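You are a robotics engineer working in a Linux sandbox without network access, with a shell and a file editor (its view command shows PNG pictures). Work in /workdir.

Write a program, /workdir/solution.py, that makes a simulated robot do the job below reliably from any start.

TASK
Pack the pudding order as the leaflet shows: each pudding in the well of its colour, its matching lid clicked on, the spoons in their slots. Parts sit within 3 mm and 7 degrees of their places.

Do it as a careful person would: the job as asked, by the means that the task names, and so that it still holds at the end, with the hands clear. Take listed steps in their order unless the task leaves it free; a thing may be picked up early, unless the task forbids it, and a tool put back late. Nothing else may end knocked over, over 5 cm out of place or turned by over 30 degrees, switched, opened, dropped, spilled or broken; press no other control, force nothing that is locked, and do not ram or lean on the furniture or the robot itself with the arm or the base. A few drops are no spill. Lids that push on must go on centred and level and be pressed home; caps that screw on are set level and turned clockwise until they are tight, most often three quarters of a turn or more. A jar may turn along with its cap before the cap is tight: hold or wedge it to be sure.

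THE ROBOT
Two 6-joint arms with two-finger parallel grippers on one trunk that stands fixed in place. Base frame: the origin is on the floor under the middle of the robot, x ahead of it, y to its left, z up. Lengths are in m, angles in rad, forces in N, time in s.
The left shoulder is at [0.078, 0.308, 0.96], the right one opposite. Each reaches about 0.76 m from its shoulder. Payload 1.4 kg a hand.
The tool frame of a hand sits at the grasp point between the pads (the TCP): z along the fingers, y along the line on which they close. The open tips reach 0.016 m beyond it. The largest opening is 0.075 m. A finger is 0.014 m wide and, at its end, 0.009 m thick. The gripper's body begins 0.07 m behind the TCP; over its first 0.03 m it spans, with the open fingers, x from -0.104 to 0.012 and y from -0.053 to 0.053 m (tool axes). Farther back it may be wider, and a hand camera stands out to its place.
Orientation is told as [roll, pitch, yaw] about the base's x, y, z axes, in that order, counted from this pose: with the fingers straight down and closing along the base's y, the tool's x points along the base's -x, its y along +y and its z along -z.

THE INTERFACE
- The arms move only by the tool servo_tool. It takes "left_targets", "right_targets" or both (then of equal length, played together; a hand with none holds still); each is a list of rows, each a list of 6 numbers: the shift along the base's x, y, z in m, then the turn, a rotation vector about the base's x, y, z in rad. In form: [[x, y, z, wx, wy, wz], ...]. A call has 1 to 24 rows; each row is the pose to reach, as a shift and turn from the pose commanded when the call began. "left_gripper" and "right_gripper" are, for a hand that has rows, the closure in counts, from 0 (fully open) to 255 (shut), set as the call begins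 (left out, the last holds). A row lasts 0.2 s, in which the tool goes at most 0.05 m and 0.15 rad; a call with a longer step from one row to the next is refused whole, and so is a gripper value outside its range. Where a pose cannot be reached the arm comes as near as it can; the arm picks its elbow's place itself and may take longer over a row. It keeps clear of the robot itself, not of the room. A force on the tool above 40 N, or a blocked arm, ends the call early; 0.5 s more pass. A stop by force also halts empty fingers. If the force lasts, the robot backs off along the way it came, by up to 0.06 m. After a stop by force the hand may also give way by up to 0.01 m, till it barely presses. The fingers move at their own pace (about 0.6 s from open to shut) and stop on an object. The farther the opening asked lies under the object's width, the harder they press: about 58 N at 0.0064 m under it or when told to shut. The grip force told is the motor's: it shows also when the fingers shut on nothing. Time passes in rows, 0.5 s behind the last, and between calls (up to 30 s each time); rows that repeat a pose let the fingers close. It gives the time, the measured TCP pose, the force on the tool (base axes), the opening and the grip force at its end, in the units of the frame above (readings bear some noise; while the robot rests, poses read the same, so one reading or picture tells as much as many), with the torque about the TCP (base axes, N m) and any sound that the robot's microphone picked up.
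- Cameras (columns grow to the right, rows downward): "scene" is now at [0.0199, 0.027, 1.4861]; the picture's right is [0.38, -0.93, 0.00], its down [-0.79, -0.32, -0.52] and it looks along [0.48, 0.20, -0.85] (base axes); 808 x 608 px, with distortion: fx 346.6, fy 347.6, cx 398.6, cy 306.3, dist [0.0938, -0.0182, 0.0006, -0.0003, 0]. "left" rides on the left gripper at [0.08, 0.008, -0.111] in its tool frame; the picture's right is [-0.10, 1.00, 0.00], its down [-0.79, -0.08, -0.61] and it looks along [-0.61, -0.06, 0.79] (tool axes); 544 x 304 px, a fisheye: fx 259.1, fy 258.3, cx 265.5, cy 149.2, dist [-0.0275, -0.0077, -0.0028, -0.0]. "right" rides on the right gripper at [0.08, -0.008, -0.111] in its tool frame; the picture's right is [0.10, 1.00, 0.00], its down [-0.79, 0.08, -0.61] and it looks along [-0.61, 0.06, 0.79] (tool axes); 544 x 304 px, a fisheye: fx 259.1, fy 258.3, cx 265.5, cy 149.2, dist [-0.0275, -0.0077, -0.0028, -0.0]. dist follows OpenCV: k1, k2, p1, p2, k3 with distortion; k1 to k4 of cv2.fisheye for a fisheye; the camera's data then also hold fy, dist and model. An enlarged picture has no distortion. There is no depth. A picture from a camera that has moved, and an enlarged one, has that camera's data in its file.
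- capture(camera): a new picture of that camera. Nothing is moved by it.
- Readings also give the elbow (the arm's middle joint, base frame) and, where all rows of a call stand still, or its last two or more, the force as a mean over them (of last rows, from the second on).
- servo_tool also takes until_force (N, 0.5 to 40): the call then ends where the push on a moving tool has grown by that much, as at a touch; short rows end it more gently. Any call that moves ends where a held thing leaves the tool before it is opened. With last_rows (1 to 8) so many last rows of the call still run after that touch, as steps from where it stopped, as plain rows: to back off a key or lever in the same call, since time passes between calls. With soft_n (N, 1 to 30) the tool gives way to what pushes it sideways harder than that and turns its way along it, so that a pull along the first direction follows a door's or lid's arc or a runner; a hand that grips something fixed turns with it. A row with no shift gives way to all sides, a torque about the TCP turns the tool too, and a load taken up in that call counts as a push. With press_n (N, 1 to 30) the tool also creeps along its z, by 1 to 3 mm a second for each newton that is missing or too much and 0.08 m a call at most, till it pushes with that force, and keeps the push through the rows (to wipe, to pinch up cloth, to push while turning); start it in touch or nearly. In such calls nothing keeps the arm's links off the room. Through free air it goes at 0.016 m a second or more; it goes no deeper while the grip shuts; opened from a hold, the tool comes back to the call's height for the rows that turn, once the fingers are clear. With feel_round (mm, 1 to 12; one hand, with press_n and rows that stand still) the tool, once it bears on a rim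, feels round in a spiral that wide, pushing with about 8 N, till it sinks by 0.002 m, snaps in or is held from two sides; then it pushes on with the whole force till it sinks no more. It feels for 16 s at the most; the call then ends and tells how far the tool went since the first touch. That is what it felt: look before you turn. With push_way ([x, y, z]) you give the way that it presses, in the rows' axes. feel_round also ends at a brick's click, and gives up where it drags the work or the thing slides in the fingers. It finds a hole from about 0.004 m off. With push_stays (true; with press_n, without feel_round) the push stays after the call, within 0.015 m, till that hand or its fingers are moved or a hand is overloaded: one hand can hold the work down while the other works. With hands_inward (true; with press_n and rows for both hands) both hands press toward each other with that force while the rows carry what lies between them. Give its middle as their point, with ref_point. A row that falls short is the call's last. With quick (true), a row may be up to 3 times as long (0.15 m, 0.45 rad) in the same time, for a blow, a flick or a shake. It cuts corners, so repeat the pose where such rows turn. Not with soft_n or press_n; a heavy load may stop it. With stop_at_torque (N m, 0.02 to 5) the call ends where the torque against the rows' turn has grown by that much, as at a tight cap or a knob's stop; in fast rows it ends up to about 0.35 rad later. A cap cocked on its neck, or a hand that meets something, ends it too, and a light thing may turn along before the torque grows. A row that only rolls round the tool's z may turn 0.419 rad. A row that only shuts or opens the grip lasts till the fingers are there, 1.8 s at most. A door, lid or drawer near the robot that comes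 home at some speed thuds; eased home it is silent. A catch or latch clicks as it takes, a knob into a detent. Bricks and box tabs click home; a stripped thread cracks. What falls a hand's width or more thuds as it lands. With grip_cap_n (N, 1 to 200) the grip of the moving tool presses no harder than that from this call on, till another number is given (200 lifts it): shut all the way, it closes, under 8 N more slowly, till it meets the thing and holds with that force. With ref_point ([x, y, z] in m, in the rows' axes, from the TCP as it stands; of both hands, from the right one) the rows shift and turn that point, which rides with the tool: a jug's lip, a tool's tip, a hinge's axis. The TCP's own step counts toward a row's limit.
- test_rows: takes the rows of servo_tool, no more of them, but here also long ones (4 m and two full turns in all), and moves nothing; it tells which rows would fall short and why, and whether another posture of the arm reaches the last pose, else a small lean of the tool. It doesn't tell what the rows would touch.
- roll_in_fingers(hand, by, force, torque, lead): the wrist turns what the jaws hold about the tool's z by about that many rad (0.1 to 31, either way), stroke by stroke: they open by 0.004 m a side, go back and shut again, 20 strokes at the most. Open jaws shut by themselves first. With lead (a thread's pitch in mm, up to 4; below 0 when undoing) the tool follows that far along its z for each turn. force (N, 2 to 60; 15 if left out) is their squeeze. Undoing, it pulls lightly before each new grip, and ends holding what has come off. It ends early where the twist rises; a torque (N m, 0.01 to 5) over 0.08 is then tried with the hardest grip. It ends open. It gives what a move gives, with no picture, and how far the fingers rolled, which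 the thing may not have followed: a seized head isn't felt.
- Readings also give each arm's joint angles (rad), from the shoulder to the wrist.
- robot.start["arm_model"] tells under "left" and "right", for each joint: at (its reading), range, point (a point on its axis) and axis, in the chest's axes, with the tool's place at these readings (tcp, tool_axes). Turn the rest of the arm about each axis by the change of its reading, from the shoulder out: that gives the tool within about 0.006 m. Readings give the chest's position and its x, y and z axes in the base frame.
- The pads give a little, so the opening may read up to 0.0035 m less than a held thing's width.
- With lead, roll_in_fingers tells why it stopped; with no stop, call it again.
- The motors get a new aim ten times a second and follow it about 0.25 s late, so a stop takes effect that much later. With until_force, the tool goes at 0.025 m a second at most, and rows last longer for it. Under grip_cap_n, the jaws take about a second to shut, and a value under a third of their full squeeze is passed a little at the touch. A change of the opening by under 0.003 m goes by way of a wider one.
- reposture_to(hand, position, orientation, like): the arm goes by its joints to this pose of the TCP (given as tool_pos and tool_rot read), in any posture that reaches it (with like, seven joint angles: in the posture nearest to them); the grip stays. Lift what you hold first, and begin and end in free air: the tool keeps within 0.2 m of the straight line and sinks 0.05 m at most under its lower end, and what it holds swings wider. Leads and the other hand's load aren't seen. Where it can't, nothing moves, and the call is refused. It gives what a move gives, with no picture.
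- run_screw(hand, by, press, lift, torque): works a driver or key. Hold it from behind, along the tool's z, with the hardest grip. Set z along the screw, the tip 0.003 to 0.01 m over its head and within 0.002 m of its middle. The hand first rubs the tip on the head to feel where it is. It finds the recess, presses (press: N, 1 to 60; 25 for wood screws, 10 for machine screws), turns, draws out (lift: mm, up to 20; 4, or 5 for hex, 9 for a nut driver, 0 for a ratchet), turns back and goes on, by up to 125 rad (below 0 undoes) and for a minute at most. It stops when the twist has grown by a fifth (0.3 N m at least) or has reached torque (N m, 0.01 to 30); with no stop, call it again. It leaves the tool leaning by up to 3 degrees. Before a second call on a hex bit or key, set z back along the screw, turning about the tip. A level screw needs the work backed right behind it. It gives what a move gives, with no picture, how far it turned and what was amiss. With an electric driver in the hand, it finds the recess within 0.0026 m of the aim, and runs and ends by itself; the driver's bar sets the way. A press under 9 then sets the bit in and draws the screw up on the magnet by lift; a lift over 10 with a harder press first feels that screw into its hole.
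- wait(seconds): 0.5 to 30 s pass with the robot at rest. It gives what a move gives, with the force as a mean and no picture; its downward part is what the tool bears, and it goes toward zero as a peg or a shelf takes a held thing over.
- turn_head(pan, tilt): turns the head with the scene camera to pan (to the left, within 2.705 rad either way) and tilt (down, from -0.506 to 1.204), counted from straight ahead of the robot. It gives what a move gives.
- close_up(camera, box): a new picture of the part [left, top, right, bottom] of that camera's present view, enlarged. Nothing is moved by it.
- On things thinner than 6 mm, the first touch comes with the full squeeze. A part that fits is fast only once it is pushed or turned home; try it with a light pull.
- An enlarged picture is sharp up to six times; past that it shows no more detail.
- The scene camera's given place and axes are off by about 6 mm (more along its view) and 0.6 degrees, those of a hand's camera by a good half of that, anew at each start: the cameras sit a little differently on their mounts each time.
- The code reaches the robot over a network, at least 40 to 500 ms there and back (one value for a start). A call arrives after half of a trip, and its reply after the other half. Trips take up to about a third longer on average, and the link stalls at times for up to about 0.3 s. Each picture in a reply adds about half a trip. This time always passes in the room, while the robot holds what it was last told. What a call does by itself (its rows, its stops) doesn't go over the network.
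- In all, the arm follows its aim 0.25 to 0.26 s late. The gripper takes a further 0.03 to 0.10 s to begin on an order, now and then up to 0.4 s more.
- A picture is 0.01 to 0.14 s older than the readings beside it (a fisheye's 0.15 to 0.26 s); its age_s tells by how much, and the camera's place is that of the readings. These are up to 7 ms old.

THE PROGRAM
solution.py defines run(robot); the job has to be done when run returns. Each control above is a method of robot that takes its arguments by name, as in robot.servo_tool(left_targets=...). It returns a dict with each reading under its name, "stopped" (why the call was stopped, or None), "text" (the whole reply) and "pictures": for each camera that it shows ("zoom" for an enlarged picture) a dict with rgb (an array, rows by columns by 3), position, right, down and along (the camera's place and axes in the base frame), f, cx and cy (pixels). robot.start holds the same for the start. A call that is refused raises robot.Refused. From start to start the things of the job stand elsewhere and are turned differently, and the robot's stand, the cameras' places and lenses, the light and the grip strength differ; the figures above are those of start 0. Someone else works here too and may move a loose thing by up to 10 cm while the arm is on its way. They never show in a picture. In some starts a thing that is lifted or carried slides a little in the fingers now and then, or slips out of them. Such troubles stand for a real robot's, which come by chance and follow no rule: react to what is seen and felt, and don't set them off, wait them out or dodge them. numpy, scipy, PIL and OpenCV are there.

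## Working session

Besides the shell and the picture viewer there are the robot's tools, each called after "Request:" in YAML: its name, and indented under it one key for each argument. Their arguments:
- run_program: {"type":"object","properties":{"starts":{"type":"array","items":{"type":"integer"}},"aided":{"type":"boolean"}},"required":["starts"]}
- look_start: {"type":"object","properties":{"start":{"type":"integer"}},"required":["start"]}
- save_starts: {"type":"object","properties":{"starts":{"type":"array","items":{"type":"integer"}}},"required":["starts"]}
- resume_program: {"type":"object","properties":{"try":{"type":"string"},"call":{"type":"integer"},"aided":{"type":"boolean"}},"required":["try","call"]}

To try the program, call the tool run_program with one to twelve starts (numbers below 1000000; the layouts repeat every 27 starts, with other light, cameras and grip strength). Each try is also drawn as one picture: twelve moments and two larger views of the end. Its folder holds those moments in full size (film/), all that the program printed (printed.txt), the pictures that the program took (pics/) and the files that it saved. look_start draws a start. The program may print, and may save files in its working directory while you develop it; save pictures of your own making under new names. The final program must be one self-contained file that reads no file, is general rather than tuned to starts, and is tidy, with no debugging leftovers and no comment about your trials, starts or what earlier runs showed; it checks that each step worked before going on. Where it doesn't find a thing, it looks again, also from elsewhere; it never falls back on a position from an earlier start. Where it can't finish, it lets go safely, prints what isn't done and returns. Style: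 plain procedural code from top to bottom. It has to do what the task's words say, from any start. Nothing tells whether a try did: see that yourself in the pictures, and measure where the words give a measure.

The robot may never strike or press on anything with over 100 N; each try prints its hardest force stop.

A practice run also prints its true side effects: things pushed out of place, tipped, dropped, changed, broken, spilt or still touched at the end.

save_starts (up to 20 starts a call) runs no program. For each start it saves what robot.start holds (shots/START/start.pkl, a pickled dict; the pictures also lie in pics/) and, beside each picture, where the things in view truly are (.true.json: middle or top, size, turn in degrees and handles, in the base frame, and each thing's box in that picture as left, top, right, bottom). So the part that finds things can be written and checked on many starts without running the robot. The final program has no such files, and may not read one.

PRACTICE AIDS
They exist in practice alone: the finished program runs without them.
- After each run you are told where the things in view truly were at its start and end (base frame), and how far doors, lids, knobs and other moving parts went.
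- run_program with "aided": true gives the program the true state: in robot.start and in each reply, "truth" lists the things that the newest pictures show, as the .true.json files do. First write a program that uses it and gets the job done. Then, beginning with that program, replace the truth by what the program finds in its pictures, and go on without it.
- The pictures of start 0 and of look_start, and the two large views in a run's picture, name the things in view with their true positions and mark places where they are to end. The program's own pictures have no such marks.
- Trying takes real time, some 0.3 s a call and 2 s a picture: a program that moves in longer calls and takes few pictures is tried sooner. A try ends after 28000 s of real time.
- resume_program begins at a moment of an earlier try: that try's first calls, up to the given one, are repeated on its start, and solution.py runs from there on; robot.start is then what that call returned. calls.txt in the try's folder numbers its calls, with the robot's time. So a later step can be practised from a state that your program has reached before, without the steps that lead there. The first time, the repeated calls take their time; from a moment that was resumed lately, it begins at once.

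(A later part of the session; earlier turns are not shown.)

```bash
cd /workdir && cat src/40_find.py src/50_plan.py
```

```text
# ---------------------------------------------------------------- finding things

CONFIRMED = 0.5


def take_view(robot, world, camera, points):
    view = close_up(robot, world, camera, points)
    if camera == "scene":
        world["poses"]["camera", "scene"] = view["given"] @ world["scene error"]
    else:
        world[camera]["reading"] = view["given"] @ inverse(world[camera]["given mount"])
        refresh(world)
    return view


def plan_view(poses, view, frame, xs, ys):
    """The logarithm of the colours on a frame's level plane, which of them are in view, and their places."""
    points = placed(frame, np.dstack([*np.meshgrid(xs, ys), np.zeros((len(ys), len(xs)))]))
    pixels = project(poses, view, points)
    return np.log(colours_at(view, pixels)), in_picture(view, pixels), points


def carrier_poses(plate):
    poses = {PLATE: plate}
    poses.update({("well", flavour): on_carrier(poses, place) for flavour, place in WELLS.items()})
    poses.update({("slot", number): on_carrier(poses, place) for number, place in enumerate(SLOTS)})
    poses.update({("stand", number): on_carrier(poses, place) for number, place in enumerate(STANDS)})
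    return poses


def carrier_guesses(poses, view):
    """Places where four spots differ from the middle between them as the wells' colours do from the pulp."""
    cell, hub = 0.004, np.mean(list(WELLS.values()), 0)
    colours, seen, points = plan_view(poses, view, pose_of(UP * (BOARD_Z + FLOOR)),
                                      np.arange(0.1, 0.9, cell), np.arange(-0.7, 0.7, cell))
    colours = cv2.GaussianBlur(colours, (0, 0), 1.2)
    guesses = []
    for yaw in np.radians(np.arange(-180, 180, 8)):
        misfit = np.where(seen, 0.0, np.inf)
        for flavour, place in WELLS.items():
            step = np.round(turn(UP * yaw)[:2, :2] @ (place - hub) / cell).astype(int)
            off = np.roll(colours, -step, (1, 0)) - colours - np.subtract(COLOURS["well", flavour], COLOURS[PLATE])
            misfit += ((off - 0.6 * off.mean(2, keepdims=True)) ** 2).sum(2)
        centre = points.reshape(-1, 3)[misfit.argmin()]
        guesses.append((misfit.min(), pose_of([*centre[:2], BOARD_Z]) @ spin(yaw) @ pose_of([*-hub, 0])))
    return [pose for _, pose in sorted(guesses, key=lambda guess: guess[0])[:4]]


def fit_carrier(world, view, guess, span):
    """Fit the carrier and the scene camera's error to a view; keep them if the picture bears them out."""
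    poses = {**world["poses"], **carrier_poses(guess)}
    group = named(poses, *CARRIER)
    movers = [on_board_mover(poses, group + named(poses, "stand"), 0.03, 0.1),
              mover([view["camera"]], poses[view["camera"]], 0.007, 0.008)]
    poses, support = fit(poses, [view], group, movers, [(view, group, span)])
    if backing(support, "scene", group) < 0.6:
        return False
    world["poses"], world["scene error"] = poses, inverse(view["given"]) @ poses[view["camera"]]
    return True


def find_carrier(robot, world):
    for pan in (None, 0.4, -0.4, 0.0):
        if pan is not None:
            robot.turn_head(pan=pan, tilt=1.0)
        ahead = placed(world["poses"]["camera", "scene"], [(-0.7, -0.5, 1), (0.7, 0.5, 1)])
        view = take_view(robot, world, "scene", ahead)
        if any(fit_carrier(world, view, guess, 0.025) for guess in carrier_guesses(world["poses"], view)):
            view = take_view(robot, world, "scene", ball(middle(world["poses"], PLATE), 0.16))
            if fit_carrier(world, view, world["poses"][PLATE], 0.01):
                return True
    return False


def hues(colours):
    red, green, blue = np.moveaxis(np.asarray(colours), -1, 0)
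    return np.stack([red - green, (red + green) / 2 - blue, 0.13 * (red + green + blue)], -1)


def coloured_spots(poses, view):
    """For each flavour, the middles of the largest patches of its colour on the board."""
    cell = 0.002
    xs, ys = (np.arange(low - 0.02, high + 0.02, cell) for low, high in (BOARD_X, BOARD_Y))
    colours, seen, points = plan_view(poses, view, shifted(poses[PLATE], UP * 0.02), xs, ys)
    seen &= distance_to("plate", seen_from(poses[PLATE], points) * (1, 1, 0)) > 0
    if seen.sum() < 1000:
        return {}
    light = colours[seen].sum(1)
    hue = hues(colours - np.median(colours[seen][light >= np.median(light)], 0))
    samples = named(COLOURS, "cup", "lid")
    likeness = unit(hue) @ unit(hues([COLOURS[name] for name in samples])).T
    flavours = np.array([name[1] for name in samples])[likeness.argmax(2)]
    spots = {flavour: [] for flavour in WELLS}
    for flavour in WELLS:
        mask = (seen & (flavours == flavour) & (likeness.max(2) > 0.85) & (length(hue) > 0.22)).astype(np.uint8)
        depth = cv2.distanceTransform(cv2.morphologyEx(mask, cv2.MORPH_CLOSE, np.ones((3, 3))), cv2.DIST_L2, 3) * cell
        while depth.max() > 0.009 and len(spots[flavour]) < 5:
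            spots[flavour].append(points.reshape(-1, 3)[depth.argmax()])
            depth[length(points - spots[flavour][-1]) < 0.045] = 0
    return spots


def search_board(world, view, wanted):
    """Look for these cups and lids on the coloured spots that no other part accounts for. Gives those found."""
    poses = {name: pose for name, pose in world["poses"].items() if name not in wanted}
    spots = coloured_spots(poses, view) if wanted else {}
    eye, finds = poses[view["camera"]][:3, 3], []

    def taken(pose):
        return any(length(middle(poses, other)[:2] - pose[:2, 3]) < 0.035 for other in named(poses, "cup", "lid"))

    for name in wanted:
        for spot in spots.get(name[1], []):
            centre = eye + (spot - eye) * (BOARD_Z + 0.7 * HEIGHT[name[0]] - eye[2]) / (spot[2] - eye[2])
            tried = {**poses, name: pose_of([*centre[:2], BOARD_Z])}
            if not taken(tried[name]):
                movers = [on_board_mover(tried, [name], 0.03), mover([view["camera"]], poses[view["camera"]], 0.003, 1e-4)]
                tried, support = fit(tried, [view], [name], movers, [(view, [name], 0.025)])
                finds.append((backing(support, view["camera"][1], [name]), name, tried[name]))
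    for share, name, pose in sorted(finds, key=lambda find: -find[0]):
        if share > 0.6 and name not in poses and not taken(pose):
            poses[name] = world["poses"][name] = pose
            world["holder"][name] = None
    return [name for name in wanted if name in poses]


def part_movers(world, names, target=None):
    """Movers for what may sit a little off its known pose; the target may also sit too high in its holder."""
    poses, movers = world["poses"], []
    for name in named(names, "stand", *PARTS):
        holder = world["holder"].get(name)
        if holder is None:
            movers.append(on_board_mover(poses, [name], 0.001 if name[0] == "stand" else 0.004))
        elif holder[0] == "hand":
            movers.append(mover([name], poses[holder], (0.004, 0.002, 0.004), (0.015, 0.06, 0.015)))
        else:
            movers.append(mover([name], poses[name], (0.001, 0.001, 0.003 if name == target else 0.0005), 0.02))
    return movers


def adopt(world, poses, support, cameras, names):
    """Keep the fitted poses of the things that a camera confirmed, and tell which these are."""
    confirmed = [name for name in names if max(backing(support, camera, [name]) for camera in cameras) > CONFIRMED]
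    world["poses"].update({name: poses[name] for name in confirmed})
    return confirmed


def survey(robot, world):
    """Check the whole board with the scene camera. Gives the parts that it confirms or newly finds."""
    halves = [[(x, y, z) for x in BOARD_X for y in (end, -0.1 * end) for z in (0, 0.06)] for end in BOARD_Y]
    views = [take_view(robot, world, "scene", placed(world["poses"][PLATE], half)) for half in halves]
    names = named(world["poses"], *CARRIER, "stand", *PARTS)
    camera = ("camera", "scene")
    movers = [mover([camera], world["poses"][camera], 0.003, 0.004)] + part_movers(world, names)
    poses, support = fit(world["poses"], views, names, movers)
    if backing(support, "scene", names) > 0.45:
        world["poses"][camera], world["scene error"] = poses[camera], inverse(views[0]["given"]) @ poses[camera]
    seen = adopt(world, poses, support, ["scene"], named(names, "stand", *PARTS))
    for view in views:
        seen += search_board(world, view, [name for name in named(COLOURS, "cup", "lid")
                                           if name not in seen and name not in world["done"]])
    return seen


def calibrate_mount(robot, world, arm):
    """Find where the hand's camera truly sits from the outline of the open fingertips."""
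    poses, hand, tips = world["poses"], world[arm], fingers(arm)
    view = take_view(robot, world, arm, np.vstack([ball(poses[name][:3, 3], 0.03) for name in tips]))
    near = {name: poses[name] for name in [view["camera"], *tips]}
    near, support = fit(near, [view], tips, [mover([view["camera"]], near[view["camera"]], 0.004, 0.005)], [(view, tips, 0.014)])
    if min(backing(support, arm, [name]) for name in tips) > 0.7:
        hand.update(mount=inverse(poses["hand", arm]) @ near[view["camera"]], calibrated=True)
        refresh(world)


def look(robot, world, arm, points, target=None, with_scene=False):
    """Fit the hand, what it holds and the things around these points. Gives the things that were confirmed."""
    hand, held, poses = world[arm], [world[arm]["holds"]] * bool(world[arm]["holds"]), world["poses"]
    around = [name for name in named(poses, *CARRIER, "stand", *PARTS)
              if name not in held and length(middle(poses, name) - np.mean(points, 0)) < 0.25]
    riding = [("hand", arm), ("camera", arm), *fingers(arm), *held]
    for shift, tilt in np.outer((1, 3), doubt(world, arm)):
        span = min(0.05, 2 * (shift + 0.2 * tilt))
        views = [take_view(robot, world, arm, np.vstack([ball(point, span) for point in points]))]
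        if with_scene:
            views.append(take_view(robot, world, "scene", ball(np.mean(points, 0), 0.09)))
        movers = [mover(riding, poses["hand", arm], shift, tilt), mover([("camera", "scene")], poses["camera", "scene"], 0.002, 0.003)]
        sweeps = [(view, around, reach) for view, reach in zip(views, (span, 0.005))] + [(view, held, 0.008) for view in views]
        if target in named(around, *PARTS) and world["holder"][target] is None:
            sweeps.append((views[0], [target], 0.012))
        fitted, support = fit(poses, views, around + held, movers + part_movers(world, around + held, target), sweeps)
        if backing(support, arm, [name for name in around if name != target] or around) > 0.5 or backing(support, arm, around) > 0.5:
            break
    else:
        return []
    learn_error(world, arm, fitted["hand", arm])
    confirmed = adopt(world, fitted, support, [arm, "scene"], around + held)
    if hand["holds"] in confirmed:
        hand["grip"] = inverse(fitted["hand", arm]) @ fitted[hand["holds"]]
    refresh(world)
    return confirmed


# ---------------------------------------------------------------- reach and clearance

def strain(world, arm, tools):
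    """0 for poses well within the arm's range, rising to 1 at its limits and above 1 beyond them."""
    posture = arm_posture(arm, reading_for(world, arm, tools))
    slack = np.minimum(posture["joints"] - JOINT_LOW, JOINT_HIGH - posture["joints"]).min(1)
    return np.maximum(0, np.maximum(1 - posture["spare"] / 0.015, 1 - slack / 0.2))


def hand_spheres(opening):
    """The hand as spheres in the tool frame: x, y, z, radius, and 1 for those that may skim the board."""
    plate = [(-0.005, 0.016), (-0.013, 0.008), (-0.021, 0), (-0.029, -0.008), (-0.037, -0.016), (-0.045, -0.025),
             (-0.056, -0.033), (-0.067, -0.04), (-0.085, -0.046), (-0.104, -0.052), (-0.008, -0.002),
             (-0.014, -0.017), (-0.027, -0.032)] + [(0.006, z) for z in (0.016, 0.004, -0.01, -0.025, -0.04, -0.056)]
    spheres = [(x, side * (opening / 2 + thickness), z, 0, z > -0.012)
               for x, z in plate for side in (1, -1) for thickness in (0, max(0.009, 0.007 - 0.36 * z))]
    spheres += [(x, y, -0.076, 0.015, 0) for x in (-0.09, -0.06, -0.03, -0.003) for y in (-0.04, 0, 0.04)]
    spheres += [(-0.044, 0, z, radius, 0) for z, radius in ((-0.115, 0.034), (-0.16, 0.036), (-0.21, 0.05))]
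    spheres += [(x, 0, -0.111, 0.012, 0) for x in (0.025, 0.05)] + [(0.078, y, -0.111, 0.016, 0) for y in (0.008, -0.008)]
    return np.array(spheres)


def part_spheres(kind, grip):
    if kind == "spoon":
        spheres = [(0, 0, z, 0.005, 0) for z in np.arange(0.005, 0.07, 0.012)] + [(0, 0, 0.081, 0.012, 0)]
    else:
        rings = [(0.016, 0.007), (0.019, 0.03), (0.021, 0.054)] if kind == "cup" else [(0.024, 0.007)]
        spheres = [(x, y, z, 0.007, 0) for radius, z in rings for x, y in outline(radius, count=12)]
    spheres = np.array(spheres)
    return np.c_[placed(grip, spheres[:, :3]), spheres[:, 3:]]


def clearance(poses, tools, spheres, without=()):
    """For each tool pose, the least gap between these spheres and the room, counted up to 0.05."""
    points = tools[:, None, :3, 3] + spheres[:, :3] @ tools[:, :3, :3].transpose(0, 2, 1)
    height = points[..., 2] - BOARD_Z
    gaps = np.where((spheres[:, 4] > 0) & (height > 0), 0.05, height)
    if PLATE in poses:
        gaps = np.minimum(gaps, LEAFLET_X + 0.3 * height - seen_from(poses[PLATE], points)[..., 0])
    for name in named(poses, "deck", *CARRIER, "stand", *PARTS):
        near = length(points - middle(poses, name)) < {"deck": np.inf, "plate": 0.2}.get(name[0], 0.11)
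        if name not in without and near.any():
            gaps[near] = np.minimum(gaps[near], distance_to(name[0], seen_from(poses[name], points[near])))
    return np.minimum((gaps - spheres[:, 3]).min(1), 0.05)


# ---------------------------------------------------------------- grasps
# A site is a pose for a part and what holds it there. A station is how one arm, with one grasp, works at a site.

PICK_MARGIN, PUT_MARGIN = 0.011, 0.006
REGRASP_COST = 6


@functools.cache
def grasps(kind):
    """Ways to hold a part: the tool's pose in the part's frame, the width held, and a cost."""
    choices = []

    def add(point, yaw, degrees, width, cost):
        choices.append({"tool": pose_of(point, tool_axes(yaw, np.radians(degrees))), "width": width, "cost": cost})

    if kind == "cup":
        for degrees in (-30, -15, 0, 12, 22, 32, 42, 50, 58, 65):
            add([0, 0, 0.048 + 0.004 * (degrees > 45)], 0, degrees, 0.053, (abs(degrees - 15) / 30) ** 2)
        for short, degrees in itertools.product((0.007, 0.013, 0.018), (60, 64, 68)):
            add([-short, 0, 0.056], 0, degrees, 0.053, 3 + 400 * short)
    if kind == "lid":
        for degrees in (-25, -18, -10, 0, 10, 18, 25, 32, 40, 50):
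            corner = tool_axes(0, np.radians(degrees)) @ [0.006 if degrees >= 0 else -0.005, 0, 0.016]
            ahead = np.copysign(0.0055 * (1 - abs(degrees) / 50), degrees)
            add(np.array([-ahead, 0, 0.003]) - corner, 0, degrees, 0.06, (abs(degrees - 10) / 25) ** 2)
    if kind == "spoon":
        for degrees in (-20, -10, 0, 10, 20, 30, 40, 50, 58, 65, 72):
            point = np.array([0, 0, 0.079]) - tool_axes(np.pi / 2, np.radians(degrees)) @ [-0.001, 0, 0.007]
            add(point, np.pi / 2, degrees, 0.003, (abs(degrees - 10) / 35) ** 2)
        for degrees in (30, 45, 60, 68, 75):
            add([0, 0, 0.079], 0, degrees, 0.022, 8 + (degrees / 50) ** 2)
    return choices


def opening_for(grasp, margin):
    return min(FULL_OPENING, grasp["width"] + 2 * margin)


def depth_in(holder):
    """How far a part must rise to come free of its holder."""
    return {"stand": 0.028, "slot": 0.028, "well": 0.024, "cup": 0.007}[holder[0]] if holder else 0.0


def stations(world, poses, name, site, margin):
    """The best station at a site for each arm and grasp, among the turns that the part's symmetry allows."""
    kind, found = name[0], []
    without = [name, site["holder"], ("well", name[1]) if site["holder"] else None]
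    for arm in ARMS:
        if kind == "spoon":
            spins = [0, np.pi]
        else:
            outward = (site["pose"][:3, 3] - ARM_BASE[arm]) @ site["pose"][:3, :3]
            spins = np.arctan2(outward[1], outward[0]) + np.radians(np.arange(-180, 180, 15))
        frames = np.array([site["pose"] @ spin(angle) for angle in spins])
        for grasp in grasps(kind):
            spheres = hand_spheres(opening_for(grasp, margin))

            def rate(tools, shifts):
                tried = np.concatenate([shifted(tools, shift) for shift in shifts])
                load = strain(world, arm, tried).reshape(len(shifts), -1).max(0)
                gap = np.zeros(len(tools))
                if (load < 1).any():
                    gaps = clearance(poses, tried[np.tile(load < 1, len(shifts))], spheres, without)
                    gap[load < 1] = gaps.reshape(len(shifts), -1).min(0)
                return np.where(gap > 0.001, 5 * load ** 3 + 8 * np.maximum(0, 1 - gap / 0.016) ** 2, np.inf)

            tools = frames @ grasp["tool"]
            joints = arm_posture(arm, tools)["joints"]
            costs = rate(tools, [0 * UP, (depth_in(site["holder"]) + 0.012) * UP])
            costs += 0.15 * joints[:, 5] ** 2 + 0.5 * joints[:, 4] ** 2
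            best = {"cost": np.inf}
            for number in np.argsort(costs)[:4]:
                if costs[number] < best["cost"]:
                    back = -tools[number, :3, 2]
                    ways = np.array([UP, unit(UP + back), back])
                    extra = 0.5 * rate(tools[[number] * 3], [0.02 * ways, 0.045 * ways]) + (0, 0.05, 0.1)
                    if costs[number] + extra.min() < best["cost"]:
                        best = {"cost": costs[number] + extra.min(), "arm": arm, "grasp": grasp, "site": site,
                                "turn": spin(spins[number]), "way": ways[extra.argmin()]}
            found.append(best)
    return found


def best_transfer(name, picks, puts):
    """The cheapest arm and grasp that serve at both sites."""
    costs = [pick["cost"] + put["cost"] + grasp["cost"] for pick, put, grasp in zip(picks, puts, grasps(name[0]) * 2)]
    number = int(np.argmin(costs))
    return {"cost": costs[number], "name": name, "pick": picks[number], "put": puts[number]}


def site_in(poses, holder):
    height = {"stand": 0.0, "slot": FLOOR, "well": FLOOR, "cup": LID_SEAT}[holder[0]]
    return {"pose": poses[holder] @ pose_of(UP * height), "holder": holder}


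def site_of(world, name):
    return {"pose": world["poses"][name], "holder": world["holder"][name]}


def next_spoon(world, spoons, slots):
    """The spoon and slot that come first in the cheapest order of filling these slots."""
    def scene(waiting, filled):
        poses = {name: pose for name, pose in world["poses"].items() if name not in spoons or name in waiting}
        return {**poses, **{("spoon", slot): site_in(poses, slot)["pose"] for slot in filled}}

    @functools.cache
    def picks(spoon, waiting):
        return stations(world, scene(waiting, ()), spoon, site_of(world, spoon), PICK_MARGIN)

    @functools.cache
    def puts(slot, filled):
        return stations(world, scene((), filled), ("spoon", None), site_in(world["poses"], slot), PUT_MARGIN)

    @functools.cache
    def cheapest(waiting, free):
        options = [(0.0, None, None)] * (not waiting or not free)
        for spoon, slot in itertools.product(waiting, free):
            beside = tuple(other for other in waiting if length(middle(world["poses"], other) - middle(world["poses"], spoon)) < 0.2)
            first = best_transfer(spoon, picks(spoon, beside), puts(slot, tuple(other for other in slots if other not in free)))
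            rest = cheapest(tuple(other for other in waiting if other != spoon), tuple(other for other in free if other != slot))
            options.append((min(first["cost"], 100 + len(waiting)) + rest[0], spoon, slot))
        return min(options, key=lambda option: option[0])

    return cheapest(tuple(spoons), tuple(slots))[1:]


def spare_sites(world, name):
    """Places to set a part down on the way: empty stands for a spoon, else the roomiest spots on the board."""
    poses = world["poses"]
    if name[0] == "spoon":
        return [site_in(poses, stand) for stand in named(poses, "stand") if stand not in world["holder"].values()]
    xs, ys = (np.arange(low + 0.045, high - 0.045, 0.01) for low, high in (BOARD_X, BOARD_Y))
    spots = placed(poses[PLATE], [(x, y, 0.005) for x in xs for y in ys])
    room = np.min([distance_to(other[0], seen_from(poses[other], spots))
                   for other in named(poses, "deck", "plate", "stand", *PARTS)], 0)
    sites = []
    while room.max() > 0.045 and len(sites) < 10:
        sites.append({"pose": pose_of([*spots[room.argmax(), :2], BOARD_Z]), "holder": None})
        room[length(spots - spots[room.argmax()]) < 0.07] = 0
    return sites


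def plan_transfer(world, name, holder):
    """A transfer to this holder, or to a spare site from which another grasp or the other arm does better."""
    poses = world["poses"]
    picks = stations(world, poses, name, site_of(world, name), PICK_MARGIN)
    puts = stations(world, poses, name, site_in(poses, holder), PUT_MARGIN)
    best = best_transfer(name, picks, puts)
    if best["cost"] > REGRASP_COST:
        for site in spare_sites(world, name):
            there = stations(world, poses, name, site, PICK_MARGIN)
            first = best_transfer(name, picks, there)
            first["cost"] += REGRASP_COST + best_transfer(name, there, puts)["cost"]
            best = min(best, first, key=lambda plan: plan["cost"])
    return best
```

```bash
cd /workdir && cat src/60_move.py src/70_job.py; cat dbg.py dev.py show.py build.sh
```

```text
# ---------------------------------------------------------------- moving

class Setback(Exception):
    """A step did not work out; the job goes on from a fresh look."""


def servo(robot, world, arm, rows, opening=None):
    order = {arm + "_targets": np.asarray(rows).tolist()}
    if opening is not None:
        order[arm + "_gripper"] = int(round(255 * (1 - opening / FULL_OPENING)))
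    reply = robot.servo_tool(**order)
    take_readings(world, reply)
    if "snap" in (reply.get("heard") or ""):
        world["snapped"].add(world[arm]["holds"])
    if reply["stopped"]:
        raise Setback(f"the {arm} arm was stopped: {reply['stopped']}")
    if world[arm]["holds"] and world[arm]["opening"] < EMPTY_OPENING:
        raise Setback("it has slipped out of the fingers")


def between(arm, start, end, shares):
    """Tool poses on a straight line. The yaw goes round the way that the wrist allows, and apart from the tilt."""
    def yaw(tool):
        outward = tool[:3, 3] - ARM_BASE[arm]
        azimuth = np.arctan2(outward[1], outward[0])
        return azimuth + wrapped(heading(tool) - azimuth)

    shares, swing = np.asarray(shares)[:, None], yaw(end) - yaw(start)
    twist = twist_between(start, nudged(end, np.r_[0, 0, 0, -swing * UP]))
    tools = nudged(np.tile(start, (len(shares), 1, 1)), shares * twist)
    return nudged(tools, shares * np.r_[0, 0, 0, swing * UP])


def glide(robot, world, arm, corners, opening=None, speed=0.23):
    """Go in straight lines through these poses, slowing down at each. Tells whether the arm kept up."""
    path = [world["poses"]["hand", arm]]
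    for corner in corners:
        dense = between(arm, path[-1], corner, np.linspace(0, 1, 9))
        steps = np.array([twist_between(*pair) for pair in zip(dense, dense[1:])])
        count = int(np.ceil(max(length(steps[:, :3]).sum() / (0.2 * speed), length(steps[:, 3:]).sum() / 0.14) * 1.25))
        ramp = np.minimum(np.arange(1, count + 2), np.arange(count + 1, 0, -1)).clip(max=max(1, count / 5))
        path += [path[-1]] * (len(path) > 1) + list(between(arm, path[-1], corner, np.cumsum(ramp) / ramp.sum()))
    readings = reading_for(world, arm, np.array(path))
    for first in range(0, len(path) - 1, 21):
        rows = [twist_between(readings[first], row) for row in readings[first + 1:first + 22]]
        servo(robot, world, arm, rows, None if first else opening)
        behind = twist_between(world[arm]["reading"], readings[first + len(rows)])
        if length(behind[:3]) > 0.03 or length(behind[3:]) > 0.15:
            return False
    return True


def route(world, arm, goal, opening):
    """Corners of a way to a pose: up, across as low as is safe, and down."""
    poses, hand = world["poses"], world[arm]
    start, spheres = poses["hand", arm], hand_spheres(opening)
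    if hand["holds"]:
        spheres = np.vstack([spheres, part_spheres(hand["holds"][0], hand["grip"])])
    options = []
    for level in np.arange(min(start[2, 3], goal[2, 3]), BOARD_Z + 0.28, 0.012):
        corners = [shifted(tool, UP * max(0, level - tool[2, 3])) for tool in (start, goal)]
        across = between(arm, *corners, np.linspace(0, 1, 30))
        gap = clearance(poses, across, spheres, [hand["holds"]]).min()
        cost = level + 20 * max(0, 0.024 - gap) + 0.1 * max(0, strain(world, arm, across).max() - 0.8)
        options.append((cost, [corner for corner, end in zip(corners, (start, goal)) if level > end[2, 3] + 0.005]))
    return min(options, key=lambda option: option[0], default=(0, []))[1] + [goal]


def travel(robot, world, arm, goal, opening=None):
    for _ in range(3):
        if glide(robot, world, arm, route(world, arm, goal, max(world[arm]["opening"], opening or 0)), opening):
            return
    raise Setback(f"the {arm} arm does not get there")


def park(robot, world, arm):
    """Fold the arm away to its side, out of the other's way and of the scene camera's sight."""
    azimuth = np.radians(75) * np.sign(ARM_BASE[arm][1])
    spot = pose_of(ARM_BASE[arm] + turn(UP * azimuth) @ [0.195, 0, 0.03], tool_axes(azimuth, 0.07))
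    if length(world["poses"]["hand", arm][:3, 3] - spot[:3, 3]) > 0.05:
        travel(robot, world, arm, spot)


def home_in(robot, world, arm, goal, within, point=(0, 0, 0)):
    """Correct the soft arm until a point of the tool frame is that near its place for the goal pose."""
    for rounds_left in (3, 2, 1, 0):
        tool = world["poses"]["hand", arm]
        off, twist = placed(goal, point) - placed(tool, point), twist_between(tool, goal)
        if not rounds_left or (length(off / within) < 1 and length(twist[3:]) < 0.025):
            return off
        twist[3:] *= 0.6
        twist[:3] = 0.8 * off - np.cross(twist[3:], tool[:3, :3] @ point)
        twist /= max(1, length(twist[:3]) / 0.01, length(twist[3:]) / 0.1)
        servo(robot, world, arm, [twist, twist])


def push_down(robot, world, arm, distance, sideways=(0, 0)):
    """Aim that far down, slowly. Gives how far the tool stays behind its aim, which is what it presses with."""
    before, count = world[arm]["reading"][2, 3], int(np.ceil(abs(distance) / 0.006))
    servo(robot, world, arm, np.outer(np.arange(1, count + 1) / count, [*sideways, -distance, 0, 0, 0]))
    return distance - (before - world[arm]["reading"][2, 3])


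# ---------------------------------------------------------------- picking and placing

def corners_of(pose, kind):
    half = 0.012 if kind == "spoon" else 0.03
    return placed(pose, [(x, y, z) for x in (-half, half) for y in (-half, half) for z in (0, HEIGHT[kind])])


def release(robot, world, station):
    """Open the fingers a little and draw the hand back."""
    arm, hand = station["arm"], world[station["arm"]]
    hand["holds"] = None
    servo(robot, world, arm, [np.zeros(6)], opening_for(station["grasp"], PUT_MARGIN))
    glide(robot, world, arm, [shifted(world["poses"]["hand", arm], station["way"] * 0.05)], speed=0.1)


def pick(robot, world, name, station):
    arm, grasp, hand, poses = station["arm"], station["grasp"], world[station["arm"]], world["poses"]
    planned, holder = poses[name], world["holder"][name]

    def tool(distance):
        return shifted(poses[name] @ station["turn"] @ grasp["tool"], station["way"] * distance)

    standoff = 0.06 if name[0] == "lid" else 0.045
    if not hand["calibrated"]:
        travel(robot, world, arm, shifted(tool(standoff), UP * 0.04), FULL_OPENING)
        calibrate_mount(robot, world, arm)
        look(robot, world, arm, corners_of(planned, name[0]), name)
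    travel(robot, world, arm, tool(standoff), opening_for(grasp, PICK_MARGIN))
    for _ in range(3):
        seen = look(robot, world, arm, corners_of(poses[name], name[0]), name)
        if name not in seen and holder not in seen:
            raise Setback("it is not where it was seen")
        if length(poses[name][:3, 3] - planned[:3, 3]) > 0.012:
            raise Setback("it has been moved")
        off = twist_between(poses["hand", arm], tool(standoff))
        if length(np.cross(off[:3], station["way"])) < 0.01 and length(off[3:]) < 0.04:
            break
        glide(robot, world, arm, [tool(standoff)])
    glide(robot, world, arm, [tool(0.035), tool(0.002)], speed=0.08)
    if length(home_in(robot, world, arm, tool(0), 0.0025)) > 0.006:
        release(robot, world, station)
        raise Setback("the fingers do not get to it")
    grip = inverse(poses["hand", arm]) @ poses[name] @ station["turn"]
    servo(robot, world, arm, [np.zeros(6)], 0.0)
    if hand["opening"] < EMPTY_OPENING or abs(hand["opening"] - grasp["width"]) > 0.006:
        release(robot, world, station)
        raise Setback("the fingers did not close on it")
    grip[1, 3] -= placed(grip, grasp["tool"][:3, 3])[1]
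    hand.update(holds=name, grip=grip)
    world["holder"][name] = ("hand", arm)
    glide(robot, world, arm, [shifted(poses["hand", arm], UP * (depth_in(holder) + 0.02))], speed=0.08)


def press_home(robot, world, arm, name, seat):
    """Lower the held part onto its seat, press lightly and ease off again. Tells whether it got there."""
    must_snap = name[0] == "lid" and seat[2, 3] > BOARD_Z + LID_SEAT
    limit, pressing = 0.04 if must_snap else 0.025, 0.0
    for _ in range(6):
        off = seat[:3, 3] - world["poses"][name][:3, 3]
        arrived = name in world["snapped"] if must_snap else off[2] > -0.003 and pressing > 0.004
        if arrived or pressing > limit - 0.004:
            break
        pressing += push_down(robot, world, arm, np.clip(0.01 - off[2], 0.006, limit - pressing), 0.7 * off[:2].clip(-0.002, 0.002))
    if pressing > 0.004:
        push_down(robot, world, arm, -pressing)
    return name in world["snapped"] if must_snap else seat[2, 3] - world["poses"][name][2, 3] > -0.007


def put(robot, world, name, station):
    arm, hand, poses, holder = station["arm"], world[station["arm"]], world["poses"], station["site"]["holder"]
    mouth, within = depth_in(holder), {"spoon": 0.0012, "cup": 0.002, "lid": 0.001}[name[0]] if holder else 0.005

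    def seat(height=0.0):
        return shifted((site_in(poses, holder) if holder else station["site"])["pose"] @ station["turn"], UP * height)

    def tool(height):
        return seat(height) @ inverse(hand["grip"])

    travel(robot, world, arm, tool(mouth + 0.022))
    for attempt in range(6):
        points = np.vstack([corners_of(poses[name], name[0]), ball(seat()[:3, 3], 0.04), ball(seat(-0.03)[:3, 3], 0.04)])
        seen = look(robot, world, arm, points, holder, with_scene=name[0] == "spoon")
        off = twist_between(poses[name], seat(mouth + 0.022))
        if name in seen and length(off[:2]) < 0.012 and length(off[3:]) < 0.06:
            glide(robot, world, arm, [tool(mouth + 0.008)], speed=0.06)
            home_in(robot, world, arm, tool(mouth + 0.005), (within, within, 0.006), hand["grip"][:3, 3])
            if press_home(robot, world, arm, name, seat()):
                poses[name], world["holder"][name] = seat(), holder
                return release(robot, world, station)
            glide(robot, world, arm, [shifted(poses["hand", arm], UP * (seat(mouth + 0.025)[2, 3] - poses[name][2, 3]))], speed=0.08)
        else:
            glide(robot, world, arm, [tool(mouth + 0.022 + 0.015 * (name not in seen) * (attempt % 2 == 0))], speed=0.1)
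    raise Setback("it does not go into its place" if name in seen else "it is not seen in the hand")


def still_held(robot, world, arm):
    """Whether the hand still has its part. One that it has lost is noted as lying below."""
    hand, name = world[arm], world[arm]["holds"]
    if name:
        take_readings(world, robot.wait(seconds=1))
    if name and hand["opening"] < EMPTY_OPENING:
        hand["holds"], world["holder"][name] = None, None
        world["poses"][name] = pose_of([*middle(world["poses"], name)[:2], BOARD_Z])
    return bool(hand["holds"])


def let_go(robot, world, station):
    """Lower the held part until it rests on whatever is below, and leave it there."""
    arm, name, pressing = station["arm"], world[station["arm"]]["holds"], 0.0
    while pressing < 0.018 and world["poses"][name][2, 3] > BOARD_Z - 0.02:
        pressing += push_down(robot, world, arm, 0.012)
    push_down(robot, world, arm, -pressing)
    world["holder"][name] = None
    release(robot, world, station)


def transfer(robot, world, plan):
    """Carry a part over. If it will not go in, it is taken back to where it came from."""
    name, arm = plan["name"], plan["pick"]["arm"]
    try:
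        pick(robot, world, name, plan["pick"])
        put(robot, world, name, plan["put"])
    except Setback:
        try:
            if still_held(robot, world, arm):
                put(robot, world, name, plan["pick"])
        except Setback:
            if still_held(robot, world, arm):
                let_go(robot, world, plan["pick"])
        raise


# ---------------------------------------------------------------- the job

ORDER = [("spoon", number) for number in range(4)] + [(kind, flavour) for kind in ("cup", "lid") for flavour in WELLS]
HOME = {"spoon": "slot", "cup": "well", "lid": "cup"}


def note_done(world, seen):
    """Count those of these parts as done that sit in their places as they should."""
    poses = world["poses"]
    for name in named(seen, *PARTS):
        holder = world["holder"][name]
        if holder and holder[0] == HOME[name[0]] and (name[0] != "lid" or name in world["snapped"]):
            off = middle(poses, name) - middle({name: site_in(poses, holder)["pose"]}, name)
            if length(off) < 0.003 and lean(poses[name]) < np.radians(6):
                world["done"].add(name)


def check_seat(robot, world, arm, name):
    note_done(world, look(robot, world, arm, corners_of(world["poses"][name], name[0]), name, with_scene=name[0] == "spoon"))
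    if name not in world["done"]:
        raise Setback("it is not seen to sit right")


def do_next(robot, world, waiting, failures):
    poses, name = world["poses"], waiting[0]
    holder = (HOME[name[0]], name[1])
    if name[0] == "spoon":
        slots = [slot for slot in named(poses, "slot") if slot not in [world["holder"][done] for done in world["done"]]]
        name, holder = next_spoon(world, named(waiting, "spoon"), slots)
    try:
        if name not in poses:
            raise Setback("it is not found")
        plan = plan_transfer(world, name, holder)
        if plan["cost"] == np.inf:
            raise Setback("it is out of reach")
        transfer(robot, world, plan)
        if world["holder"][name] == holder:
            check_seat(robot, world, plan["put"]["arm"], name)
    except Setback as setback:
        failures[name] += 1
        print(*name, setback)


def run(robot):
    world = new_world(robot.start)
    for arm in ARMS:
        park(robot, world, arm)
    find_carrier(robot, world)
    for number in range(4):
        world["poses"]["spoon", number], world["holder"]["spoon", number] = world["poses"]["stand", number], ("stand", number)
    failures = dict.fromkeys(ORDER, 0)
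    for _ in range(30):
        for arm in ARMS:
            park(robot, world, arm)
        note_done(world, survey(robot, world))
        waiting = [name for name in ORDER if name not in world["done"] and failures[name] < 3
                   and (name[0] != "lid" or ("cup", name[1]) in world["done"])]
        if not waiting:
            break
        do_next(robot, world, waiting, failures)
    print("not done:", [name for name in ORDER if name not in world["done"]])


# ================= DEV ONLY =================
import pickle, time, traceback, copy
LOG=open('say.txt','w'); FITS=[]; ST={'t':0,'pic':0,'world':None,'calls':0,'real':time.time()}
def say(*a): print(f"[{ST['calls']} {ST['t']:.0f}]",*a,file=LOG,flush=True)
def mm(v): return np.round(np.asarray(v)*1000,1).tolist()
def dg(v): return np.round(np.degrees(v),1).tolist()
def nm(n): return f"{n[0]}:{n[1]}" if n else None
class Spy:
    def __init__(s,r): s.r=r; s.start=r.start; s.Refused=r.Refused
    def __getattr__(s,k):
        def call(**kw):
            ST['calls']+=1
            rep=getattr(s.r,k)(**kw)
            ST['t']=rep.get('time',ST['t'])
            if k=='close_up': ST['pic']+=1
            if 'truth' in rep and k=='close_up': ST['truth']=rep['truth']
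            if k=='wait': say('  wait',mm(rep['left_gripper_width']),mm(rep['right_gripper_width']),rep.get('heard'))
            if k=='servo_tool':
                a='left' if 'left_targets' in kw else 'right'; rows=np.array(kw[a+'_targets']); h=ST['world'][a]
                got=twist_between(h['reading'],read_pose(rep,a))
                ex={x:y for x,y in rep.items() if x not in s.start and 'mean' not in x and 'allow' not in x and x not in('truth',)}
                say('  servo',a[0],len(rows),'cmd',mm(rows[-1,:3]),dg(rows[-1,3:]),'miss',mm(got[:3]-rows[-1,:3]),dg(got[3:]-rows[-1,3:]),'F',rep[a+'_wrist_force'],'w',mm(rep[a+'_gripper_width']),rep[a+'_finger_force'],{x:y for x,y in kw.items() if 'targets' not in x} or '',rep['stopped'] or '',ex or '')
            return rep
        return call
def wrap(name):
    def deco(f):
        old=globals()[name]; globals()[name]=lambda *a,**k: f(old,*a,**k)
    return deco
@wrap('new_world')
def _(old,*a): ST['world']=old(*a); return ST['world']
@wrap('close_up')
def _(old,*a): v=old(*a); v['id']=ST['pic']; return v
@wrap('fit')
def _(old,poses,views,names,movers,sweeps=()):
    sv=lambda v:{k:x for k,x in v.items() if k!='image'}
    rec=dict(call=ST['calls'],poses=dict(poses),views=[sv(v) for v in views],names=list(names),movers=copy.deepcopy(movers),sweeps=[(v['id'],list(g),s) for v,g,s in sweeps])
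    out=old(poses,views,names,movers,sweeps); rec.update(out=out[0],support=out[1],truth=ST.get('truth'),reading={a:ST['world'][a]['reading'] for a in ARMS}); FITS.append(rec); ST['fit']=rec; ST['movers']=movers
    return out
def sup(rec,least=15): return ' '.join(f"{c[0]}/{n[0][:2]}{str(n[1])[:3]}={v[1]/v[0]:.2f}" for (c,n),v in rec['support'].items() if v[0]>least and (n[0] in PARTS or n[0]=='finger'))
@wrap('look')
def _(old,robot,world,arm,points,target=None,**k):
    held=world[arm]['holds']; g=world[arm]['grip']; out=old(robot,world,arm,points,target,**k); r=ST['fit']; H=('hand',arm)
    d=twist_between(r['poses'][H],r['out'][H]); b=twist_between(world[arm]['reading'],world['poses'][H]); s=''
    if target in r['poses']: e=twist_between(r['poses'][target],r['out'][target]); s+=f" target {mm(e[:3])} {dg(e[3:])}"
    if held: e=twist_between(g,inverse(r['out'][H])@r['out'][held]); s+=f" inhand {mm(e[:3])} {dg(e[3:])}"
    fx=named(r['names'],*CARRIER,'stand')
    say('LOOK',f'fit{len(FITS)-1}',arm[0],nm(target),'ok' if out else 'FAIL','hand',mm(d[:3]),dg(d[3:]),'bias',mm(b[:3]),dg(b[3:]),s,'fix',[round(float(backing(r['support'],v['camera'][1],fx)),2) for v in r['views']],sup(r))
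    return out
@wrap('calibrate_mount')
def _(old,robot,world,arm): old(robot,world,arm); say('MOUNT',f'fit{len(FITS)-1}',arm,world[arm]['calibrated'],mm(world[arm]['mount'][:3,3]-world[arm]['given mount'][:3,3]),sup(ST['fit']))
@wrap('survey')
def _(old,robot,world):
    n=len(FITS); out=old(robot,world); r=FITS[n]; P=world['poses']
    say('SURVEY',f'fit{n}','fits',len(FITS)-n,'carrier',round(backing(r['support'],'scene',named(P,'well','slot')),2),sup(r),'unconfirmed',[nm(x) for x in named(P,*PARTS) if x not in out],'new',{nm(x):mm(P[x][:2,3]) for x in out if x not in r['poses'] or length(P[x][:3,3]-r['poses'][x][:3,3])>0.005})
    return out
def st(s): return (s['arm'][0],round(np.degrees(np.arccos(-s['grasp']['tool'][2,2]))),s['grasp']['width'],'spin',dg(heading(s['site']['pose']@s['turn']@s['grasp']['tool'])),'cost',round(s['cost'],1),nm(s['site']['holder']))
@wrap('pick')
def _(old,robot,world,name,s): say('PICK',nm(name),*st(s),mm(world['poses'][name][:3,3]),'real',round(time.time()-ST['real'])); return old(robot,world,name,s)
@wrap('put')
def _(old,robot,world,name,s): say('PUT',nm(name),*st(s)); return old(robot,world,name,s)
@wrap('home_in')
def _(old,*a,**k): c=ST['calls']; o=old(*a,**k); say(' homed',mm(o),'in',ST['calls']-c); return o
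@wrap('check_seat')
def _(old,robot,world,arm,name):
    try: old(robot,world,arm,name)
    finally:
        P=world['poses']; say(' SEAT',nm(name),mm(middle(P,name)-middle({name:site_in(P,world['holder'][name])['pose']},name)),dg(lean(P[name])),name in world['done'])
@wrap('do_next')
def _(old,robot,world,waiting,failures):
    n=sum(failures.values()); old(robot,world,waiting,failures); pickle.dump(FITS,open('fits.pkl','wb'))
    if sum(failures.values())>n: say('SETBACK',{nm(k):v for k,v in failures.items() if v})
_init=Setback.__init__
def _say(s,*a): say('RAISE',*a); Exception.__init__(s,*a)
Setback.__init__=_say
def guarded(old,robot):
    try: old(Spy(robot))
    except Exception: say(traceback.format_exc()); print(traceback.format_exc()[-200:])
    finally:
        say('END real',round(time.time()-ST['real']),'cpu',round(time.process_time())); pickle.dump(FITS,open('fits.pkl','wb')); pickle.dump(ST['world'],open('world.pkl','wb'))
wrap('run')(guarded)
"""offline helpers"""
import glob, pickle, json, sys, time
import numpy as np, cv2
from mont import mont
exec(compile(''.join(open(f).read() for f in sorted(glob.glob('src/*.py'))),'all','exec'))
def as_view(p,cam):
    return {"camera":("camera",cam),"given":camera_pose(p),"f":p["f"],"centre":np.array([p["cx"],p["cy"]]),"image":cv2.GaussianBlur(p["rgb"].astype(np.float32)+8,(0,0),0.8),"rgb":p["rgb"]}
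def undist(p,cam,f,size,aim=(0,0)):
    c=np.array(size)/2-f*np.array(aim); x,y=np.meshgrid((np.arange(size[0])-c[0])/f,(np.arange(size[1])-c[1])/f); r=np.hypot(x,y)+1e-9
    b=np.arctan(r) if p['model']=='fisheye' else r; b=b*(1+p['dist'][0]*b*b+p['dist'][1]*b**4)
    im=cv2.remap(p['rgb'],(p['cx']+p['f']*x/r*b).astype('f4'),(p['cy']+p['fy']*y/r*b).astype('f4'),cv2.INTER_CUBIC)
    return as_view({**p,'rgb':im,'f':f,'cx':c[0],'cy':c[1]},cam)
def overlay(poses,view,names,k=2):
    im=cv2.resize(view['rgb'] if 'rgb' in view else np.clip(view['image']-8,0,255).astype('u1'),None,fx=k,fy=k,interpolation=cv2.INTER_CUBIC)
    for n in names:
        e=visible_edges(poses,view,n)
        if not len(e): continue
        px,_=edges_in_picture(poses,view,n,e); m=nearest_edges(poses,view,n,e,3); good={tuple(q) for q,o in zip(m['points'],m['offsets']) if abs(o)<1.3}
        for u,q in zip(px,e[:,0]): cv2.circle(im,tuple(np.round((u+.5)*k-.5).astype(int).tolist()),2 if k>=2 else 1,(0,255,255) if tuple(q) in good else (255,0,0),-1)
    return im
def read_pose(r,a): return pose_of(r[a+'_tool_pos'],Rotation.from_euler('xyz',r[a+'_tool_rot']).as_matrix()@POINTING_DOWN)
import os
def rundir(k):
    k=str(k)
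    if k.startswith('runs'): return k
    q=k.split('.'); return sorted(glob.glob(f'runs/{int(q[0]):03d}_'+(f'start{q[1]}' if len(q)>1 else '*')))[0]
_c={}
def fits(k):
    if k not in _c: _c[k]=pickle.load(open(rundir(k)+'/fits.pkl','rb'))
    return _c[k]
def load(k,i):
    r=dict(fits(k)[i]); Z=sorted(glob.glob(rundir(k)+'/pics/*_zoom.png'),key=lambda f:int(os.path.basename(f).split('_')[0])); V=[]
    for v in r['views']:
        rgb=cv2.imread(Z[v['id']-1])[...,::-1].copy(); V.append({**v,'rgb':rgb,'image':cv2.GaussianBlur(rgb.astype(np.float32)+8,(0,0),0.8)})
    r['views']=V
    def nrm(p):
        u,_,vt=np.linalg.svd(p[:3,:3]); return pose_of(p[:3,3],u@vt if np.abs(p[:3,:3]@p[:3,:3].T-np.eye(3)).max()<0.3 else spin(heading(p))[:3,:3])
    r['poses']={k:nrm(p) for k,p in r['poses'].items()}; r['out']={k:nrm(p) for k,p in r['out'].items()}
    r['movers']=[{**m,'frame':nrm(m['frame'])} for m in r['movers']]
    return r
import copy
def refit(r):
    by={v['id']:v for v in r['views']}
    return fit(r['poses'],r['views'],r['names'],copy.deepcopy(r['movers']),[(by[i],g,s) for i,g,s in r['sweeps']])
def crop(im,P,v,c,rad,k=2):
    u=project(P,v,np.array([c]))[0]*k; s=int(k*v['f']*rad/seen_from(P[v['camera']],np.array(c))[2])
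    return cv2.getRectSubPix(im,(2*s,2*s),(float(u[0]),float(u[1])))
"""show.py run fit[:kind:label]... [raw] [re] [h=..] [c=..] [r=..]"""
from dev import *
a=sys.argv[2:]; o={x.split('=')[0]:float(x.split('=')[1]) for x in a if '=' in x}; ims=[];nms=[]
for x in a:
    if not x[0].isdigit(): continue
    q=x.split(':'); r=load(sys.argv[1],int(q[0])); P=refit(r)[0] if 're' in a else r['out']
    for v in r['views']:
        L=[overlay(P,v,r['names'])]
        if 'raw' in a: L.append(overlay(P,v,[]))
        if 'only' in a: L=[overlay(P,v,[])]
        for im in L:
            if len(q)>1: im=crop(im,P,v,middle(P,(q[1],int(q[2]) if q[2].isdigit() else q[2])),o.get('r',0.06))
            ims.append(im); nms.append(x)
mont('tmp/a.png',ims,int(o.get('c',3)),int(o.get('h',500)),nms)
#!/bin/bash
# build.sh [final]
if [ "$1" = final ]; then cat src/*.py > solution.py; else cat src/*.py dbg.py $1 > solution.py; fi
python3 -m py_compile solution.py && wc -l solution.py
```

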